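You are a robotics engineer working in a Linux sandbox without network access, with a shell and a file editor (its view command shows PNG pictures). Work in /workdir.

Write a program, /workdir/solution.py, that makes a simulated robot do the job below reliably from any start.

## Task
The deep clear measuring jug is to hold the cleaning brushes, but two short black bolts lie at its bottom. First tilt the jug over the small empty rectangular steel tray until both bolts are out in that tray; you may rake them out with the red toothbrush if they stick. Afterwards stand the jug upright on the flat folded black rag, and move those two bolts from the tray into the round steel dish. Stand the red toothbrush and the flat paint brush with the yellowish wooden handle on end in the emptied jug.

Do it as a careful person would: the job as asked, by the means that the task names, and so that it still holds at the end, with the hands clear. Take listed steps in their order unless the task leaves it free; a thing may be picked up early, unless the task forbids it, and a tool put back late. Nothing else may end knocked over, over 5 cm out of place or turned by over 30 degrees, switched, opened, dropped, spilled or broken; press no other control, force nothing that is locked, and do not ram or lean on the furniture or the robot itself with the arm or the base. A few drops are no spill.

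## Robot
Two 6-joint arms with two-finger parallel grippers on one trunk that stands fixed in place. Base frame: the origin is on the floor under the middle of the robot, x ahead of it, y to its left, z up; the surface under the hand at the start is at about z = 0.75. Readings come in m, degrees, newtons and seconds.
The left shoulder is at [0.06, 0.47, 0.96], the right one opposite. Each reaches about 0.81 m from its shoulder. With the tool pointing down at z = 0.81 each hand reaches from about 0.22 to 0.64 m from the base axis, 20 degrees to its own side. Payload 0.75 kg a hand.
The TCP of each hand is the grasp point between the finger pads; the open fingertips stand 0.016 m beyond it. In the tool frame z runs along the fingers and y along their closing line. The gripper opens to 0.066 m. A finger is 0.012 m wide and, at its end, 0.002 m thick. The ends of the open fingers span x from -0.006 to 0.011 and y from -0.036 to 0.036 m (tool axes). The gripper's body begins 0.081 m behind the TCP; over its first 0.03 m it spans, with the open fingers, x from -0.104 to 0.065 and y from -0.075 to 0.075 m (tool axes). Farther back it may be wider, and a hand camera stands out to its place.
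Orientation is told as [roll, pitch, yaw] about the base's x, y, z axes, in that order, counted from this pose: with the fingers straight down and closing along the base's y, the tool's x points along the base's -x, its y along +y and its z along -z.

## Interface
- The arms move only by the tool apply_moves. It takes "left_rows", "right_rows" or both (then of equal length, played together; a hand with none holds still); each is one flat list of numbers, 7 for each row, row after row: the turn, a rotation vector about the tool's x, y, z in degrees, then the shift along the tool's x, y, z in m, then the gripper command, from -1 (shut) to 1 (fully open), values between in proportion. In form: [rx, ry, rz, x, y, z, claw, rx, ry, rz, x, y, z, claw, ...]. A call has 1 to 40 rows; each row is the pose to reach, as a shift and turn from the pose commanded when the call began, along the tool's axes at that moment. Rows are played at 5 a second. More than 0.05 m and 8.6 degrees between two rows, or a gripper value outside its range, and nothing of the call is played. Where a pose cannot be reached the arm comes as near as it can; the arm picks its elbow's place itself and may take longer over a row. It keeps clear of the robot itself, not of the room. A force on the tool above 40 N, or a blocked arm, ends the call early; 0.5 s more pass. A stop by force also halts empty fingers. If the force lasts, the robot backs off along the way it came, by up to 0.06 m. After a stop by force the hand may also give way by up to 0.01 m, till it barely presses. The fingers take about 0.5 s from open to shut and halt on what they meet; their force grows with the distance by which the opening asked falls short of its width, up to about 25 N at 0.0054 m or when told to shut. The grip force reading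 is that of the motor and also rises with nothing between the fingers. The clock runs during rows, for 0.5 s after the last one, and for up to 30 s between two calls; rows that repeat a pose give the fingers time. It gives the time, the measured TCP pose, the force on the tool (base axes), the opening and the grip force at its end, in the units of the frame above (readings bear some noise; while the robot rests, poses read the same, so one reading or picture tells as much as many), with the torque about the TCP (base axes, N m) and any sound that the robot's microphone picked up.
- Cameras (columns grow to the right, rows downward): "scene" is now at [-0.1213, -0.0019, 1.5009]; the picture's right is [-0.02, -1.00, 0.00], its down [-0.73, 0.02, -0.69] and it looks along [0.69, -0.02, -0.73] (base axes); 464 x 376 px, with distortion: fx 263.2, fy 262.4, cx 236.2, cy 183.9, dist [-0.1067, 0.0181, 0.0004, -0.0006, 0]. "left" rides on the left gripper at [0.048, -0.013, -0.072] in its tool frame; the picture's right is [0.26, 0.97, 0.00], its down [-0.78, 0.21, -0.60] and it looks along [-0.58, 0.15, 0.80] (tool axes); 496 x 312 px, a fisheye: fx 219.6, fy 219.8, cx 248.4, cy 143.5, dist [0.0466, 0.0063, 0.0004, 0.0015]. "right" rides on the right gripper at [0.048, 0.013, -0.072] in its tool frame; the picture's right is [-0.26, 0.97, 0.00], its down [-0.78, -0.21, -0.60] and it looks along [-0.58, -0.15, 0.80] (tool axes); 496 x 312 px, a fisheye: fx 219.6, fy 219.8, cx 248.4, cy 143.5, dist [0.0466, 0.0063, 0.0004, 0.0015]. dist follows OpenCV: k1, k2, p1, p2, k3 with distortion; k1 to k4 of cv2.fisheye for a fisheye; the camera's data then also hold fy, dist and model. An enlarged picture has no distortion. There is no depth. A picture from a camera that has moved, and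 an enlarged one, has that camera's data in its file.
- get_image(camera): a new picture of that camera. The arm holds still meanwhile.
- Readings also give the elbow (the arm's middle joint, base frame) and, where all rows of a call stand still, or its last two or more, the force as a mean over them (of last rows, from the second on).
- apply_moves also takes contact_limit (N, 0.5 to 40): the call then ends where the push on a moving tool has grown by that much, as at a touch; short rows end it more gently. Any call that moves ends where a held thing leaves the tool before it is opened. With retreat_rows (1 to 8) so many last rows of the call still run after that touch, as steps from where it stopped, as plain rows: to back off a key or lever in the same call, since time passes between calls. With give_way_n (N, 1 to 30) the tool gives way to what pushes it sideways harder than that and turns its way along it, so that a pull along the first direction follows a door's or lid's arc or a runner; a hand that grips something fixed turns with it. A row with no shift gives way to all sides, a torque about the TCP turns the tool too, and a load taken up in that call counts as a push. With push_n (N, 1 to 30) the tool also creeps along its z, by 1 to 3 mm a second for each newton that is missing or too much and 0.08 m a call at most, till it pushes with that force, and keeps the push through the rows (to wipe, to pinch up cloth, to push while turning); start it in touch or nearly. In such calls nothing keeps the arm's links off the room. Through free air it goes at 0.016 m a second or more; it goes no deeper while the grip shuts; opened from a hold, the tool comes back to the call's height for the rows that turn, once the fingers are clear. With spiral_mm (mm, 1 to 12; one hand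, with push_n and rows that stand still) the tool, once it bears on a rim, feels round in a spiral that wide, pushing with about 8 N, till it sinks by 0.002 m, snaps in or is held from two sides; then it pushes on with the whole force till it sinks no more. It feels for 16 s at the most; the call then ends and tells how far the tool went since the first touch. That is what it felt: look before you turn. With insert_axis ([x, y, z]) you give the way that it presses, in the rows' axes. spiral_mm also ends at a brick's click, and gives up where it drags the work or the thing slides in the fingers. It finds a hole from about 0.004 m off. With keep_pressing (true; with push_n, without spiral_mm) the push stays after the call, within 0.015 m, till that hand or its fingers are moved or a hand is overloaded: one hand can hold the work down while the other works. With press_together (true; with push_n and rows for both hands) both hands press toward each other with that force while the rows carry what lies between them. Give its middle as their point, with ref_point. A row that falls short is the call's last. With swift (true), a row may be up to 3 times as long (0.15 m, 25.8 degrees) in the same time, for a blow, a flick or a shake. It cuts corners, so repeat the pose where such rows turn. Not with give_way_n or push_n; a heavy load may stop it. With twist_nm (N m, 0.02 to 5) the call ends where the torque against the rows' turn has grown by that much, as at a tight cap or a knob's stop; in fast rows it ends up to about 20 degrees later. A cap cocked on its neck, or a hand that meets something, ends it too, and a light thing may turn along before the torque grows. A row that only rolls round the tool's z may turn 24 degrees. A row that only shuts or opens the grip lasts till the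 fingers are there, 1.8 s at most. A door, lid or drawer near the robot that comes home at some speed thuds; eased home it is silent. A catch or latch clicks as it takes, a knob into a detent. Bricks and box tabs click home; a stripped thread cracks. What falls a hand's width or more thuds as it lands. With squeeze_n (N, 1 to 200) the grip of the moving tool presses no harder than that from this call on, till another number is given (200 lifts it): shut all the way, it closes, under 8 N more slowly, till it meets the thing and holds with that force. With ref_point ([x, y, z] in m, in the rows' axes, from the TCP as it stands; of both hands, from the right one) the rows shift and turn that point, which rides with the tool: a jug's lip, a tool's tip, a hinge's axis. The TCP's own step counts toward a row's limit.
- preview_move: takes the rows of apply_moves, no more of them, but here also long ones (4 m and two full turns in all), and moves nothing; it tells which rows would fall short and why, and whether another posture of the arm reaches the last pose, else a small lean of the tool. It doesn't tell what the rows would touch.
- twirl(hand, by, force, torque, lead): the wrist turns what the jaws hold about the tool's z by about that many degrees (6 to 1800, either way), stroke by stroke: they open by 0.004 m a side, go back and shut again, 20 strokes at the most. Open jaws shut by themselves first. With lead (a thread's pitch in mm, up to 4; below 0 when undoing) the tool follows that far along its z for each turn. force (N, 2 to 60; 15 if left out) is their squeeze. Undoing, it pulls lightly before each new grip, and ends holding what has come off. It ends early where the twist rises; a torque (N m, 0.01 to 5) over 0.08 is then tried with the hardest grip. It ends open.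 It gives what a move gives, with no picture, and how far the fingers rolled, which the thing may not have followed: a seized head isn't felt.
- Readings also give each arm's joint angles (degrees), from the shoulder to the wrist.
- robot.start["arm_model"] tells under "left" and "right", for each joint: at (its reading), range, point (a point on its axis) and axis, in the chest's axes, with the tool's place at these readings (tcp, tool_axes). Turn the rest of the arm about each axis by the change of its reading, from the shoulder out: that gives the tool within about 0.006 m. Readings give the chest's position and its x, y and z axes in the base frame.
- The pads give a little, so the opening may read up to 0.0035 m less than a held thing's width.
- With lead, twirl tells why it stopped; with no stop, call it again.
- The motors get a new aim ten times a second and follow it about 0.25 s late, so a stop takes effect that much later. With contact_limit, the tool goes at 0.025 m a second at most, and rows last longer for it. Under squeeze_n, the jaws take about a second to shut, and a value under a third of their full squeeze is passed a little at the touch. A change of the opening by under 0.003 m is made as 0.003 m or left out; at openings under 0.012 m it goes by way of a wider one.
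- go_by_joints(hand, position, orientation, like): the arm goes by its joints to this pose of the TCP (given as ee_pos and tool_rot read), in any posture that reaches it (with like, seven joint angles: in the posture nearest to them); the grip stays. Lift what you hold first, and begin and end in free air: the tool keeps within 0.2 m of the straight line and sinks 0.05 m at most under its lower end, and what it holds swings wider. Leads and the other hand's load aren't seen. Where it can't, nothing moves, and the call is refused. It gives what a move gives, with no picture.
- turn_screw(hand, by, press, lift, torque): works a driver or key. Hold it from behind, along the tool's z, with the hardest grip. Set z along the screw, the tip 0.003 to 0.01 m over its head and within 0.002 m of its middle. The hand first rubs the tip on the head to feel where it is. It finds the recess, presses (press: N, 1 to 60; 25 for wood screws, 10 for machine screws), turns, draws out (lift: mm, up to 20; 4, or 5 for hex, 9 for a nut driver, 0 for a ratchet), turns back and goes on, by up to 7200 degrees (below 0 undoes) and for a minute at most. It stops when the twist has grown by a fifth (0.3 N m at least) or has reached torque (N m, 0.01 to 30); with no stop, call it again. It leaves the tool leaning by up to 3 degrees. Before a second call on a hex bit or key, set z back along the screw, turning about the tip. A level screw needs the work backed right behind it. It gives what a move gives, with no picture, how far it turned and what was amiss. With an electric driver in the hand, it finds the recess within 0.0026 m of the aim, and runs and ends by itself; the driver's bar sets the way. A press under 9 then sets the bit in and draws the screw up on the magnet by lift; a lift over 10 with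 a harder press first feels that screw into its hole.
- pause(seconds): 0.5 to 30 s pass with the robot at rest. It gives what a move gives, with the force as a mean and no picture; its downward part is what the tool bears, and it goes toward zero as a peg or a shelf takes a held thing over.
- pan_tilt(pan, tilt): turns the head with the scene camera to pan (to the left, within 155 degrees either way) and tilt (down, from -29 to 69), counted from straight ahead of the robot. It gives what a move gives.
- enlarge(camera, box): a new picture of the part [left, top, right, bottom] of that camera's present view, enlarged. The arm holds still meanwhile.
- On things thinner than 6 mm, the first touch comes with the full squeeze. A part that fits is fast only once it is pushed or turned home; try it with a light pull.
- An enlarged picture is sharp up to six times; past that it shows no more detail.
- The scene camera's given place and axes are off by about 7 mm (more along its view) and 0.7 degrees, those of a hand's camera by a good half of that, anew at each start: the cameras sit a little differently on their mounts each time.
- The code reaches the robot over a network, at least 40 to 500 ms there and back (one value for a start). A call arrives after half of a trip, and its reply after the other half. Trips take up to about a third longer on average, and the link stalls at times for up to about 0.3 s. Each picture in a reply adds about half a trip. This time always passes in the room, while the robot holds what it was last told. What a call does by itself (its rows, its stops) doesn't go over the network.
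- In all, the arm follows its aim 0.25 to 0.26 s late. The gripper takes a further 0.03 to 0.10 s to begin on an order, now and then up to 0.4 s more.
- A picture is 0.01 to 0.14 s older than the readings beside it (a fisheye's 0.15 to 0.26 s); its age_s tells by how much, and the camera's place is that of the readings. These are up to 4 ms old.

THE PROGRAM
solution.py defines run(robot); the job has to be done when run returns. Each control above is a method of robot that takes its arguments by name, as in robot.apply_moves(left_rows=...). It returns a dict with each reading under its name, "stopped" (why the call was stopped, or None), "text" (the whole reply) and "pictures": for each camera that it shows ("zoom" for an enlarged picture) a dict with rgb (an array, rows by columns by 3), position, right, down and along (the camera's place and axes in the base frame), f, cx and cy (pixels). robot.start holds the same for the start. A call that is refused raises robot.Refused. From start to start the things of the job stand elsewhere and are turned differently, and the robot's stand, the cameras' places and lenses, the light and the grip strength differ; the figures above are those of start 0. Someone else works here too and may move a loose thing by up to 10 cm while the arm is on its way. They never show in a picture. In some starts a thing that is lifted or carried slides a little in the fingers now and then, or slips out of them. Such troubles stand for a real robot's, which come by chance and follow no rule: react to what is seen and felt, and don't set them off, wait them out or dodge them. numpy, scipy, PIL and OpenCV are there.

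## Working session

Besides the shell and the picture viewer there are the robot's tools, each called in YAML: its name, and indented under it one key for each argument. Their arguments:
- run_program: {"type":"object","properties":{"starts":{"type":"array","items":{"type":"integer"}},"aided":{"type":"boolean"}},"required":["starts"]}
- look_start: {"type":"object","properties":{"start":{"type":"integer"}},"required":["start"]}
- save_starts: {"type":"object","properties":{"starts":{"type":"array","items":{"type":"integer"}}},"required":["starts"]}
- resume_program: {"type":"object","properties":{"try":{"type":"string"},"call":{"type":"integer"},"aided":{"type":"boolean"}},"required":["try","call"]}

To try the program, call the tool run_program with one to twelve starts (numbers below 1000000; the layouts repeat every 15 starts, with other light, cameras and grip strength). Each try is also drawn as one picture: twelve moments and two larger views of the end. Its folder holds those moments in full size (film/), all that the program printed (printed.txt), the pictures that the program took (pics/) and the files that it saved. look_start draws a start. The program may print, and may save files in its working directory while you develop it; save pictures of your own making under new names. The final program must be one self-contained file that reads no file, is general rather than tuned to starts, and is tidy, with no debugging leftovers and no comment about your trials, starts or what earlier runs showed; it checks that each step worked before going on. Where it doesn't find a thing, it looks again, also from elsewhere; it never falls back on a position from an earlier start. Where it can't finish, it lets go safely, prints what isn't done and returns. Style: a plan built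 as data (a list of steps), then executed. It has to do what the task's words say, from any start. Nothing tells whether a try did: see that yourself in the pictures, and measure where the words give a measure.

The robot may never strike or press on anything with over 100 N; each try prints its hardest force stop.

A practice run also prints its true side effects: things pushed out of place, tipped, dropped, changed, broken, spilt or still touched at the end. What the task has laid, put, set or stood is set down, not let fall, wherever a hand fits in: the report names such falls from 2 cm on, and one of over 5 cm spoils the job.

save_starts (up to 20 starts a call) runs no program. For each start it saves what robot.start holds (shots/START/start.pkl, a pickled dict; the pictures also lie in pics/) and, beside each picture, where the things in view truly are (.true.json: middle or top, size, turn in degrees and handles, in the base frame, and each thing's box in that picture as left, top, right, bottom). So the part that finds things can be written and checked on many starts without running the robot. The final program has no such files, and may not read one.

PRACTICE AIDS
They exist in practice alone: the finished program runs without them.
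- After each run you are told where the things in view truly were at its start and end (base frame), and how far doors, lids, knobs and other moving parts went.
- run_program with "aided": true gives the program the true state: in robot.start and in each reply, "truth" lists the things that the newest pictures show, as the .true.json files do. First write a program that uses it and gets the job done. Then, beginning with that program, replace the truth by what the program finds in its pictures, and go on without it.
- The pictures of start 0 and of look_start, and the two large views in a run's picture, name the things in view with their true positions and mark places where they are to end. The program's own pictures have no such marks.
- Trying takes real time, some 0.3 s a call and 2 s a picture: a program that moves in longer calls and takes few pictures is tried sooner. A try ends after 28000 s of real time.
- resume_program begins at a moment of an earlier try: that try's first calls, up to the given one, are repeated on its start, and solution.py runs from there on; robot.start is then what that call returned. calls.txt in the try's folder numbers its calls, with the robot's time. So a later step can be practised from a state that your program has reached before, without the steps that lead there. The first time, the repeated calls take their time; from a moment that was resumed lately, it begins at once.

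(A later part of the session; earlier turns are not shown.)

View /workdir/v/a.png

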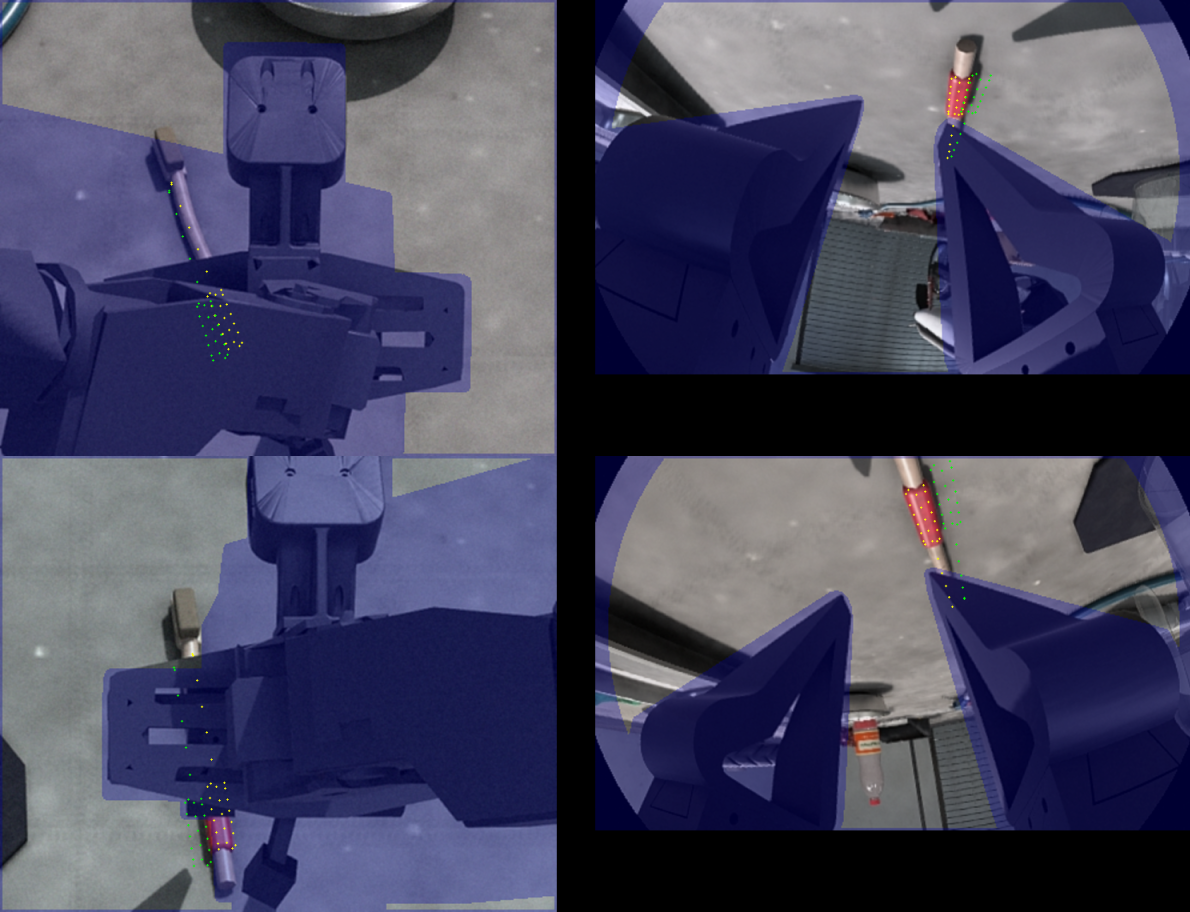

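```bash
cd /workdir && wc -l src/*.py dev/*.py && cat src/00_head.py src/10_geometry.py src/20_views.py
```

```text
    22 src/00_head.py
   118 src/10_geometry.py
   133 src/20_views.py
   222 src/25_things.py
    74 src/27_shapes.py
   218 src/30_arm.py
   164 src/40_calibration.py
   106 src/50_rig.py
   193 src/60_planning.py
   374 src/70_job.py
    42 src/80_plan.py
    51 dev/ba.py
    10 dev/c1.py
     9 dev/c2.py
     7 dev/c3.py
    18 dev/c4.py
    25 dev/c5.py
    56 dev/core0.py
    71 dev/data.py
    52 dev/dbg.py
    14 dev/ds.py
    23 dev/e1.py
    18 dev/e10.py
    17 dev/e11.py
    19 dev/e2.py
    21 dev/e3.py
    16 dev/e4.py
     7 dev/e5.py
    49 dev/e6.py
    37 dev/e7.py
    50 dev/e8.py
    49 dev/e9.py
     4 dev/ed.py
   115 dev/ed1.py
    31 dev/ed2.py
    50 dev/ed3.py
    84 dev/ed4.py
    18 dev/ed5.py
   180 dev/ed6.py
    67 dev/ed7.py
    22 dev/ev.py
    14 dev/ev2.py
    35 dev/hook.py
    12 dev/mkjug.py
    12 dev/ov2.py
    12 dev/over.py
    12 dev/p1.py
    35 dev/p2.py
     4 dev/p3.py
     5 dev/p4.py
    79 dev/reg.py
     9 dev/show.py
    15 dev/sl.py
  1666 dev/sol.py
    16 dev/t1.py
    10 dev/t2.py
    16 dev/t3.py
    25 dev/t4.py
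    25 dev/t5.py
    17 dev/tjug.py
     7 dev/tr.py
    10 dev/truthbolts.py
    18 dev/viz.py
    12 dev/w1.py
    10 dev/w2.py
  4932 total
"""Empty a measuring jug of two bolts, put the bolts in a dish and stand two brushes in the jug.

The program first calibrates its arms and cameras against each other on the grain of the bench.
It then finds each thing by its outline and colours, and works through a list of steps, each of
which is checked in new pictures before the next one begins.
"""
import functools
import itertools
import math
from collections import namedtuple

import cv2
import numpy as np
from scipy.optimize import least_squares
from scipy.spatial import ConvexHull, KDTree
from scipy.spatial.transform import Rotation

TABLE = 0.75                                # height of the bench
BENCH = (0.15, 0.88, -0.62, 0.62)           # x and y range in which things are sought
HANDS = ("right", "left")


# ---------------------------------------------------------------- geometry

UP = np.array([0.0, 0.0, 1.0])


class Trouble(Exception):
    """A step could not be done as planned."""


def unit(v):
    v = np.asarray(v, float)
    return v / (np.linalg.norm(v, axis=-1, keepdims=True) + 1e-12)


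def wrap(angle):
    return (angle + 180.0) % 360.0 - 180.0


def turn(vector):
    """Rotation matrix of a rotation vector in degrees."""
    return cv2.Rodrigues(np.radians(np.asarray(vector, float)))[0]


def turn_vector(matrix):
    return Rotation.from_matrix(matrix).as_rotvec(degrees=True)


def about_y(angle):
    c, s = math.cos(math.radians(angle)), math.sin(math.radians(angle))
    return np.array([[c, 0.0, s], [0.0, 1.0, 0.0], [-s, 0.0, c]])


def about_z(angle):
    c, s = math.cos(math.radians(angle)), math.sin(math.radians(angle))
    return np.array([[c, -s, 0.0], [s, c, 0.0], [0.0, 0.0, 1.0]])


def heading(angle):
    return about_z(angle)[:, 0]


def bearing(v):
    return math.degrees(math.atan2(v[1], v[0]))


def span(a, b):
    """Distance between two points as seen from above."""
    return math.hypot(a[0] - b[0], a[1] - b[1])


def at_height(point, z):
    return np.array([point[0], point[1], z])


def aim(azimuth, lean=0.0, roll=0.0):
    """Tool axes: fingers down, leaned toward the azimuth, then rolled about themselves."""
    return about_z(azimuth) @ about_y(180.0 - lean) @ about_z(roll)


class Pose:
    """A place p with axes R, or an array of them."""

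    def __init__(self, p, R):
        self.p, self.R = np.array(p, float), np.array(R, float)

    def __matmul__(self, other):
        return Pose(self.p + (self.R @ other.p[..., None])[..., 0], self.R @ other.R)

    def __getitem__(self, index):
        return Pose(self.p[index], self.R[index])

    def __call__(self, points):
        return np.asarray(points, float) @ self.R.T + self.p

    def inverse(self):
        return Pose(-self.R.T @ self.p, self.R.T)

    def shifted(self, by):
        return Pose(self.p + by, self.R)

    def raised(self, by):
        return self.shifted(by * UP)

    def toward(self, other, share):
        swing = turn_vector(other.R @ self.R.T)
        return Pose(self.p + share * (other.p - self.p), turn(share * swing) @ self.R)

    def gap(self, other):
        """Distance in m and angle in degrees to another pose."""
        cosine = (np.trace(other.R @ self.R.T) - 1) / 2
        return np.linalg.norm(other.p - self.p), math.degrees(math.acos(min(1.0, max(-1.0, cosine))))

    @property
    def yaw(self):
        return bearing(self.R[:, 0])

    @property
    def tilt(self):
        return math.degrees(math.acos(min(1.0, max(-1.0, self.R[2, 2]))))


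def stacked(poses):
    return Pose([pose.p for pose in poses], [pose.R for pose in poses])


def in_steps(poses, length=0.02, angle=6.0):
    """The same chain of poses with no step longer than this."""
    steps = poses[:1]
    for a, b in zip(poses, poses[1:]):
        count = int(max(np.divide(a.gap(b), (length, angle)))) + 1
        steps += [a.toward(b, (k + 1) / count) for k in range(count)]
    return steps


def lying(x, y, yaw, z=TABLE):
    return Pose([x, y, z], about_z(yaw))


# ---------------------------------------------------------------- pictures

class Grid:
    """A level raster: rows run along x, columns along y."""

    def __init__(self, bounds, step):
        self.step = step
        self.xs = np.arange(bounds[0], bounds[1], step)
        self.ys = np.arange(bounds[2], bounds[3], step)
        self.shape = (len(self.xs), len(self.ys))

    @classmethod
    def around(cls, centre, radius, step):
        return cls((centre[0] - radius, centre[0] + radius, centre[1] - radius, centre[1] + radius), step)

    def points(self, z):
        x, y = np.meshgrid(self.xs, self.ys, indexing="ij")
        return np.stack([x, y, np.full_like(x, z)], -1)

    def place(self, row, column):
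        return np.stack([self.xs[0] + row * self.step, self.ys[0] + column * self.step], -1)


class View:
    """A picture with the pose of its camera; `free` marks the pixels that show the room."""

    def __init__(self, picture, pose=None):
        self.picture = picture
        self.rgb = np.ascontiguousarray(picture["rgb"])
        axes = np.array([picture[k] for k in ("right", "down", "along")], float).T
        self.pose = pose or Pose(picture["position"], Rotation.from_matrix(axes).as_matrix())
        self.focal = np.array([picture["f"], picture.get("fy", picture["f"])], float)
        self.centre = np.array([picture["cx"], picture["cy"]], float)
        self.lens = picture.get("model")
        self.free = np.zeros(self.rgb.shape[:2], np.uint8)
        self.free[2:-2, 2:-2] = 1
        if self.lens == "fisheye":
            v, u = np.indices(self.free.shape)
            self.free[np.hypot(u - self.centre[0], v - self.centre[1]) > 0.48 * self.free.shape[1]] = 0

    @property
    def log_grey(self):
        return np.log(self.rgb.mean(2, dtype=np.float32) + 8)

    def colours(self):
        """Brightness, redness, the yellow of wood, and edges; not a number where the room is hidden."""
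        red, green, blue = np.moveaxis(np.log(self.rgb.astype(np.float32) + 12), -1, 0)
        grey = (red + green + blue) / 3
        yellow = green - blue - np.median((green - blue)[self.free > 0])
        edges = np.log(blur(np.hypot(*np.gradient(blur(grey, 0.7))), 1.0) + 0.008)
        colours = np.dstack([grey, blur(red - green, 0.7), blur(np.minimum(np.minimum(yellow, 0.3), 1.1 - yellow), 0.8), edges])
        colours[self.free == 0] = np.nan
        return colours

    def project(self, points):
        x, y, z = np.moveaxis((np.asarray(points, float) - self.pose.p) @ self.pose.R, -1, 0)
        if self.lens == "fisheye":
            r = np.hypot(x, y) + 1e-12
            t = np.arctan2(r, z)
            gain = t * np.polyval([*self.picture["dist"][::-1], 1.0], t * t) / r
            u, v = gain * x, gain * y
        else:
            u, v = x / np.maximum(z, 1e-3), y / np.maximum(z, 1e-3)
            if self.lens:
                k1, k2, p1, p2, k3 = self.picture["dist"]
                r2 = u * u + v * v
                gain = np.polyval([k3, k2, k1, 1.0], r2)
                u, v = (u * gain + 2 * p1 * u * v + p2 * (r2 + 2 * u * u),
                        v * gain + 2 * p2 * u * v + p1 * (r2 + 2 * v * v))
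        return np.stack([u, v], -1) * self.focal + self.centre

    def hide(self, points):
        """Marks the pixels behind a convex body as unknown."""
        ahead = points[(points - self.pose.p) @ self.pose.R[:, 2] > 0.01]
        if len(ahead) > 2:
            hull = cv2.convexHull(np.clip(self.project(ahead), -9000, 9000).astype(np.int32))
            cv2.fillConvexPoly(self.free, hull, 0)
            cv2.polylines(self.free, [hull], True, 0, 5)

    def shows(self, points):
        return pick_pixels(self.free, self.project(points), cv2.INTER_NEAREST) > 0

    def flatten(self, image, grid, z):
        """The image as seen from above on the level z, and where that is known."""
        pixels = self.project(grid.points(z))
        return pick_pixels(image, pixels), pick_pixels(self.free, pixels, cv2.INTER_NEAREST)

    def box(self, points):
        """The part of this picture that holds the points, or None if they lie outside it."""
        pixels = self.project(points).reshape(-1, 2)
        size = np.array(self.free.shape[::-1])
        low, high = np.clip(pixels.min(0), 0, size - 1), np.clip(pixels.max(0), 0, size - 1)
        return [int(v) for v in (*low, *np.ceil(high))] if (high - low).min() > 8 else None


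def pick_pixels(image, pixels, how=cv2.INTER_LINEAR, border=0):
    """Values of an image at an array of pixel positions."""
    shape = pixels.shape[:-1]
    flat = np.clip(pixels, -1e4, 1e4).astype(np.float32).reshape(-1, shape[-1] if shape else 1, 2)
    return cv2.remap(image, flat, None, how, borderValue=(border,) * 4).reshape(shape + image.shape[2:])


def blur(image, sigma):
    return cv2.GaussianBlur(image, (0, 0), sigma)


def blur_within(image, mask, sigma):
    return blur(image * mask, sigma) / (blur(mask, sigma) + 1e-6)


def disc(radius):
    return cv2.getStructuringElement(cv2.MORPH_ELLIPSE, (2 * radius + 1, 2 * radius + 1))


def meet_level(origin, rays, z=TABLE):
    return origin + rays * ((z - origin[2]) / rays[..., 2])[..., None]


def mosaic(views, step=0.001):
    """Joins views from one place into one that looks straight down on the bench."""
    grid, eye = Grid((BENCH[0], BENCH[1] + 0.1, *BENCH[2:]), step), views[0].pose.p
    total, weight = 0.0, 1e-6
    for view in views:
        inside = view.flatten(cv2.distanceTransform(view.free, cv2.DIST_L2, 3), grid, TABLE)[0][..., None]
        total, weight = total + inside * view.flatten(view.rgb, grid, TABLE)[0], weight + inside
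    joined = View(dict(rgb=(total / weight).astype(np.uint8), position=eye, right=[0, 1, 0], down=[1, 0, 0],
                       along=-UP, f=(eye[2] - TABLE) / step, cx=(eye[1] - grid.ys[0]) / step,
                       cy=(eye[0] - grid.xs[0]) / step))
    joined.free &= weight[..., 0] > 1
    return joined
```

```bash
cd /workdir && cat src/25_things.py src/27_shapes.py
```

```text
# ---------------------------------------------------------------- what the things look like

# Each probe compares a colour measure at one point of a thing with that at two points beside it.
Probes = namedtuple("Probes", "points tint full weight")
BRIGHT, RED, WOOD, EDGE, DARK, PALE = range(6)
TINTS = np.r_[np.eye(4), -np.eye(4)[[BRIGHT, WOOD]]].astype(np.float32)


def probes(here, sides, z, tint, full, weight):
    """Probes at points given in mm, with the offsets of their two neighbours."""
    here = np.array(here, float)
    flat = np.stack([here, here + sides[0], here + sides[1]], 1)
    ones = np.ones(len(here))
    return Probes(np.dstack([flat, z * np.ones(flat.shape[:2])]) * 1e-3, (ones * tint).astype(int),
                  ones * full, ones * weight / len(here))


def loop_probes(corners, count, offsets, *rest):
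    """Probes round an anticlockwise outline; the three offsets count outward from it."""
    closed = np.array([*corners, corners[0]], float)
    marks = np.r_[0, np.cumsum(np.linalg.norm(np.diff(closed, axis=0), axis=1))]
    at = (np.arange(count) + 0.5) * marks[-1] / count
    here, ahead, behind = (np.stack([np.interp(at + d, marks, c) for c in closed.T], 1) for d in (0, 1, -1))
    out = unit(ahead - behind)[:, ::-1] * [1, -1]
    return probes(here + offsets[0] * out, [(o - offsets[0]) * out for o in offsets[1:]], *rest)


def bar_probes(start, end, width, *rest):
    """Probes along the x axis that look to both sides of it."""
    return probes([[x, 0] for x in np.linspace(start, end, 5)], ([0, width], [0, -width]), *rest)


def joined(*parts, share=1.0):
    whole = Probes(*(np.concatenate(field) for field in zip(*parts)))
    return whole._replace(weight=share * whole.weight / whole.weight.sum())


def ring(radius, count=72):
    angles = np.linspace(0, 2 * np.pi, count, endpoint=False)
    return np.reshape(radius, (-1, 1)) * np.stack([np.cos(angles), np.sin(angles)], 1)


def mirrored(*side):
    """The anticlockwise outline of a thing with this half width at each x."""
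    return [(x, -y) for x, y in side] + list(side[::-1])


def rounded_box(half_x, half_y, radius):
    arc = ring(radius, 32) @ about_z(5.6)[:2, :2].T
    return arc + np.sign(arc) * [half_x - radius, half_y - radius]


# The jug's x axis points to its spout, that of a brush to its bristles, that of the rag to its wide part.
JUG_HEIGHT, JUG_FLOOR, JUG_LIP = 0.1445, 0.003, np.array([0.0702, 0.0, 0.1445])
JUG_RIM = ring(58.8 + 11.4 * np.exp(-(wrap(np.arange(0, 360, 5)) / 17.5) ** 2))
RAG_OUTLINE = ((-33, 3), (-30, 24), (-97, 53), (-137, 25), (-97, -22), (-44, -26), (-31, -44), (5, -47),
               (38, -64), (76, -58), (96, -38), (130, -13), (138, 27), (126, 63), (58, 61))
RAG_MIDDLE = np.array([0.057, 0.0, 0.0])
BRUSHES = {"toothbrush": (-0.082, 0.081), "paint brush": (-0.075, 0.076)}       # x of the two ends
# the outline and the height of what other things can rest on
FLOORS = {"tray": (rounded_box(120, 81, 16), 0.002), "dish": (ring(58), 0.012), "rag": (RAG_OUTLINE, 0.006),
          "jug": (ring(48), JUG_FLOOR)}


def scale_probes():
    """Probes on the red strokes and figures of the jug's scale."""
    heights = np.array([19.5, 35, 51, 65.5, 80, 93.5, 107, 120])[:, None]
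    strokes, figures = ((50 + 0.06 * heights) * heading(azimuth)[:2] for azimuth in (71.3, 102))
    return joined(probes(strokes, (0, 0), heights + [0, 4, -4], RED, 0.08, 1),
                  probes(strokes, (0, 6 * heading(-19)[:2]), heights + [0, 4, 0], RED, 0.08, 1),
                  probes(figures[1::2], (0, 0), heights[1::2] + [0, 8, -8], RED, 0.08, 0.5), share=1.2)


def bolt_probes():
    axis = [[x, 0] for x in (-8, -4, 0, 4, 8)]
    return joined(*(probes(axis, sides, 5, DARK, 0.5, 1) for sides in ([[0, 8]] * 2, [[0, -8]] * 2, [[0, 8], [0, -8]])),
                  probes([[-8, 0], [8, 0]], [[[-8, 0], [8, 0]]] * 2, 5, DARK, 0.5, 1.5),
                  probes([[9, -4], [9, 4]], [[[0, -6], [0, 6]]] * 2, 5, DARK, 0.5, 0.7))


# probes, the yaws worth trying, the step of the search and the least score of a find
Kind = namedtuple("Kind", "probes yaws step enough")
KINDS = {
    "jug": Kind(joined(loop_probes(JUG_RIM, 60, (0, -2.5, 2.5), 144.5, BRIGHT, 0.06, 2),
                       loop_probes(JUG_RIM, 30, (0, -5, 5), 144.5, EDGE, 0.4, 1),
                       loop_probes(ring(48), 20, (0, -3, 3), 3, BRIGHT, 0.04, 0.8), scale_probes()),
                np.arange(0, 360, 24), 0.0015, 0.3),
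    "tray": Kind(joined(loop_probes(rounded_box(140.5, 102.5, 35), 40, (-3, 4, 7), 33, BRIGHT, 0.3, 2),
                        loop_probes(rounded_box(140.5, 102.5, 35), 20, (-6, -15, -17), 33, BRIGHT, 0.3, 1)),
                 np.arange(-88, 90, 4), 0.003, 0.45),
    "dish": Kind(joined(loop_probes(ring(73.5), 48, (0, -8, 7), 40, EDGE, 0.5, 4),
                        loop_probes(ring(35), 12, (0, 60, 60), 12, BRIGHT, 0.3, 1)),
                 np.zeros(1), 0.0015, 0.45),
    "rag": Kind(joined(loop_probes(RAG_OUTLINE, 50, (-5, 7, 7), 6, DARK, 0.5, 1)), np.arange(0, 360, 6), 0.004, 0.5),
    "toothbrush": Kind(joined(bar_probes(-60, -30, 10, 7, RED, 0.35, 2),
                              loop_probes(mirrored((-64, 5.3), (-26, 5.3)), 16, (-1.5, 2, 2), 6, RED, 0.6, 2),
                              bar_probes(-15, 45, 9, 7, RED, 0.07, 1), bar_probes(-15, 45, 8, 7, BRIGHT, 0.2, 1),
                              bar_probes(-15, 45, 4.5, 7, RED, 0.1, 0.7),
                              probes([[46, 0]], ([16, 0], [26, 0]), 7, BRIGHT, 0.3, 0.5)),
                       np.arange(0, 360, 5), 0.002, 0.45),
    "paint brush": Kind(joined(bar_probes(-40, 0, 13, 7, WOOD, 0.12, 2), bar_probes(46, 66, 22, 7, WOOD, 0.12, 1),
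                               loop_probes(mirrored((-45, 8), (-8, 5.5), (13, 12.5)), 28, (-1.5, 2, 2), 7, WOOD, 0.2, 4),
                               bar_probes(-40, 0, 12, 7, BRIGHT, 0.3, 0.7), bar_probes(19, 38, 17, 7, BRIGHT, 0.3, 1),
                               probes([[19, 0], [29, 6], [29, -6], [36, 0]], ([-29, 0], [26, 0]), 9, PALE, 0.1, 1.5),
                               probes([[-41, 0], [10, 0]], [[[-8, 0], [8, 0]]] * 2, 9, WOOD, 0.12, 1.5)),
                        np.arange(0, 360, 5), 0.002, 0.45),
    "bolt": Kind(bolt_probes(), np.arange(0, 360, 15), 0.0015, 0.5)}


# ---------------------------------------------------------------- finding them

def vote(samples, full):
    """What probes say from their three samples in a view, up to one; not a number where they are hidden."""
    return np.maximum(np.tanh((samples[0] - np.maximum(samples[1], samples[2])) / full), -0.3)


def votes(view, model, places, axes):
    points = model.points.reshape(-1, 3) @ np.swapaxes(axes, 1, 2) + places[:, None]
    colours = pick_pixels(view.colours, view.project(points), border=np.nan).reshape(len(places), -1, 3, 4)
    return vote(np.einsum("pnkc,nc->kpn", colours, TINTS[model.tint]), model.full)


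def likeness(views, model, places, axes):
    """The sum of what speaks for a thing at each of many poses."""
    return sum(np.nan_to_num(votes(view, model, places, axes)) @ model.weight for view in views)


def rating(views, model, pose, least_share=0.7):
    """How well the best view shows a thing at the pose, up to one. A part of it may be hidden."""
    cast = [votes(view, model, pose.p[None], pose.R[None])[0] for view in views]
    return max(np.nan_to_num(said) @ model.weight / max(np.isfinite(said) @ model.weight, least_share) for said in cast)


def share_seen(views, model, pose):
    return max(view.shows(pose(model.points)).all(1) @ model.weight for view in views)


def refine(views, model, pose, shift, swing, about=np.zeros(3), first=1000):
    """The pose nearby that fits the views best.

    Shift and swing give the doubt along and about the thing's own axes, in m and degrees.
    """
    chance = np.random.default_rng(0)
    free = np.r_[shift, swing] > 0
    middle, spread = np.zeros(free.sum()), np.diag(np.r_[shift, swing][free] ** 2)

    def placed(changes):
        full = np.zeros((len(changes), 6))
        full[:, free] = changes
        turns = Rotation.from_rotvec(full[:, 3:], degrees=True).as_matrix()
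        return pose(full[:, :3] + about - turns @ about), pose.R @ turns

    best = middle[None]
    for share in (1, 2, 3, 4, 4, 4):
        changes = np.r_[best, chance.multivariate_normal(middle, spread, first // share)]
        best = changes[np.argsort(-likeness(views, model, *placed(changes)))[:12]]
        middle, spread = best.mean(0), 1.5 * np.cov(best.T) + 0.05 * spread
    return Pose(*placed(best[:1]))[0]


def score_map(views, kind, grid, z, yaws):
    """For each cell of the grid the best likeness of an upright thing there."""
    level = np.ptp(kind.probes.points[..., 2], axis=1) == 0
    model, step = Probes(*(field[level] for field in kind.probes)), grid.step
    edge = int(np.abs(model.points[..., :2]).max() * 1.5 / step) + 1
    wide = Grid((grid.xs[0] - edge * step, grid.xs[-1] + (edge + 0.5) * step,
                 grid.ys[0] - edge * step, grid.ys[-1] + (edge + 0.5) * step), step)
    keys = list(zip(model.points[:, 0, 2], model.tint))
    flats = [{(height, tint): pick_pixels(view.colours @ TINTS[tint], view.project(wide.points(z + height)), border=np.nan)
              for height, tint in set(keys)} for view in views]
    rows, columns = grid.shape
    best = np.full(grid.shape, -1.0, np.float32)
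    for yaw in yaws:
        cells = np.round((model.points @ about_z(yaw).T)[..., :2] / step).astype(int) + edge
        total = np.zeros(grid.shape, np.float32)
        for flat, (key, three, full, weight) in itertools.product(flats, zip(keys, cells, model.full, model.weight)):
            said = vote([flat[key][i:i + rows, j:j + columns] for i, j in three], np.float32(full))
            total += np.float32(weight) * np.where(said == said, said, 0)
        best = np.maximum(best, total)
    return best


def search(views, name, grid, z=TABLE, yaw=0.0, swing=180.0, count=3):
    """The likeliest pose of an upright thing within the grid and within the swing from a yaw."""
    kind = KINDS[name]
    scores = score_map(views, kind, grid, z, yaw + kind.yaws[np.abs(wrap(kind.yaws)) <= swing])
    has_yaw = len(kind.yaws) > 1
    turns = np.array([about_z(yaw + by) for by in (np.arange(-swing, swing, 2) if has_yaw else [0])])
    found = []
    for _ in range(count):
        row, column = np.unravel_index(scores.argmax(), grid.shape)
        scores[max(row - 4, 0):row + 5, max(column - 4, 0):column + 5] = -1.0
        place = at_height(grid.place(row, column), z)
        axes = turns[likeness(views, kind.probes, np.tile(place, (len(turns), 1)), turns).argmax()]
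        found.append(refine(views, kind.probes, Pose(place, axes), (grid.step, grid.step, 0), (0, 0, 2.5 * has_yaw)))
    found = stacked(found)
    return found[likeness(views, kind.probes, found.p, found.R).argmax()]


def find_bolts(views, grid, z, allowed):
    """Poses of the distinct bolts that lie on the level z, the clearest first."""
    bolts, shank = [], np.linspace([-0.007, 0, 0], [0.007, 0, 0], 8)
    for pose, score in search(views, "bolt", grid, z, allowed, count=6):
        apart = (np.linalg.norm(pose(shank)[:, None] - other(shank), axis=-1).min() > 0.006 for other in bolts)
        if score >= KINDS["bolt"].enough and all(apart):
            bolts.append(pose)
    return bolts


def find_standing(view, name, jug):
    """The pose of a brush on its bristles in the jug that fits the view best."""
    chance, count = np.random.default_rng(0), 20000
    feet, tops = (jug(np.c_[radius * np.sqrt(chance.random((count, 1))) * unit(chance.normal(size=(count, 2))),
                            np.full(count, z)]) for radius, z in ((0.045, JUG_FLOOR), (0.075, JUG_HEIGHT)))
    down = unit(feet - tops)
    across = unit(np.cross(view.pose.p - jug.p, down))
    axes = np.stack([down, across, np.cross(down, across)], -1)
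    places = feet - axes @ [BRUSHES[name][1], 0.0, 0.0045]
    best = likeness([view], KINDS[name].probes, places, axes).argmax()
    return refine([view], KINDS[name].probes, Pose(places[best], axes[best]), (0.002, 0.002, 0), (0, 2, 2))


# ---------------------------------------------------------------- solid shapes, as clouds of points

BEAM_FRONT, BEAM_TOP = 0.187, 0.84          # the beam that carries the arms
TIP = np.array([0.0045, 0.0, 0.016])        # between the fingertips, in tool axes


def loft(sections, spacing):
    """Points on the skin that joins outlines given in mm, each with its height."""
    rings = [np.c_[outline, np.full(len(outline), z)] for outline, z in sections]

    def between(a, b):
        return np.linspace(a, b, int(np.linalg.norm(b - a, axis=-1).max() / spacing) + 2)

    skin = np.concatenate([between(a, b) for a, b in zip(rings, rings[1:])])
    points = np.concatenate([between(skin[:, k - 1], skin[:, k]).reshape(-1, 3) for k in range(skin.shape[1])])
    return 1e-3 * points[np.unique(np.round(points / spacing), axis=0, return_index=True)[1]]


def square(x0, x1, y0, y1):
    return np.array([[x0, y0], [x1, y0], [x1, y1], [x0, y1]], float)


def block(x0, x1, y0, y1, z0, z1, spacing):
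    return loft([(square(x0, x1, y0, y1), z) for z in (z0, z1)], spacing)


# height, x range, and inner and outer face of a finger
FINGER = loft([(square(*outline), z) for z, *outline in (
    (16, -1, 10, 0, 2), (0, -7, 12, 1.4, 9), (-20, -15, 17, 3, 18), (-40, -24, 21, 4.8, 27),
    (-52, -27, 28, 5.8, 28), (-75, -20, 20, 7.7, 28))], 4)
HAND_BODY = (block(-22, 22, -76, 76, -73, -100, 10), block(20, 66, -26, 26, -70, -105, 10),
             block(-115, -20, -22, 22, -92, -138, 10), block(-40, 40, -40, 40, -100, -235, 16))
HAND_CORNERS = np.concatenate(HAND_BODY)[ConvexHull(np.concatenate(HAND_BODY)).vertices]


def hand_parts(opening):
    return [(FINGER + [0, opening / 2, 0]) * [1, side, 1] for side in (-1, 1)] + list(HAND_BODY)


def hand_outline(opening):
    return np.concatenate(hand_parts(opening))


JUG_HANDLE = np.r_[block(-90, -58, -10, 10, 129, 139, 3), block(-101, -90, -10, 10, 25, 135, 3)]
SOLIDS = {
    "jug": np.r_[loft([(ring(50), 0), (ring(58), 130), (JUG_RIM, 144.5)], 3), JUG_HANDLE],
    "tray": loft([(rounded_box(*size), z) for z, *size in (
        (3, 115, 76, 12), (8, 120, 81, 16), (33, 128, 90, 24), (33, 140.5, 102.5, 35))], 2),
    "dish": loft([(ring(58), 12), (ring(71), 38), (ring(75), 41)], 3),
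    "rag": loft([(np.array(RAG_OUTLINE[:6]), z) for z in (0, 14)], 4),
    "toothbrush": np.r_[block(-82, 53, -5, 5, 0, 9, 3), block(53, 81, -6, 6, 0, 15, 3)],
    "paint brush": np.r_[block(-75, 0, -8, 8, 0, 9, 3), block(0, 76, -14, 14, 0, 9, 3)],
    "bolt": np.r_[block(-11.5, 6, -3.5, 3.5, 0, 8, 2), block(6, 11.5, -5.5, 5.5, 0, 11, 2)]}


class Room:
    """Tells how far points are from the beam and from things, given as pairs of a name and a pose."""

    def __init__(self, things):
        self.tree = KDTree(np.concatenate([np.zeros((1, 3))] + [pose(SOLIDS[name]) for name, pose in things]))

    def clearance(self, points, enough=0.015):
        beam = np.maximum(points[:, 0] - BEAM_FRONT, points[:, 2] - BEAM_TOP).min()
        return min(beam, enough, self.tree.query(points, distance_upper_bound=enough)[0].min())


def rests_on(name, pose, points):
    """Which of the points lie over the floor of the tray, the dish or the rag."""
    corners = np.array(FLOORS[name][0], np.float32)
    local = 1e3 * pose.inverse()(points)[..., :2]
    inside = [cv2.pointPolygonTest(corners, (x, y), False) >= 0 for x, y in local.reshape(-1, 2)]
    return np.reshape(inside, local.shape[:-1])
```

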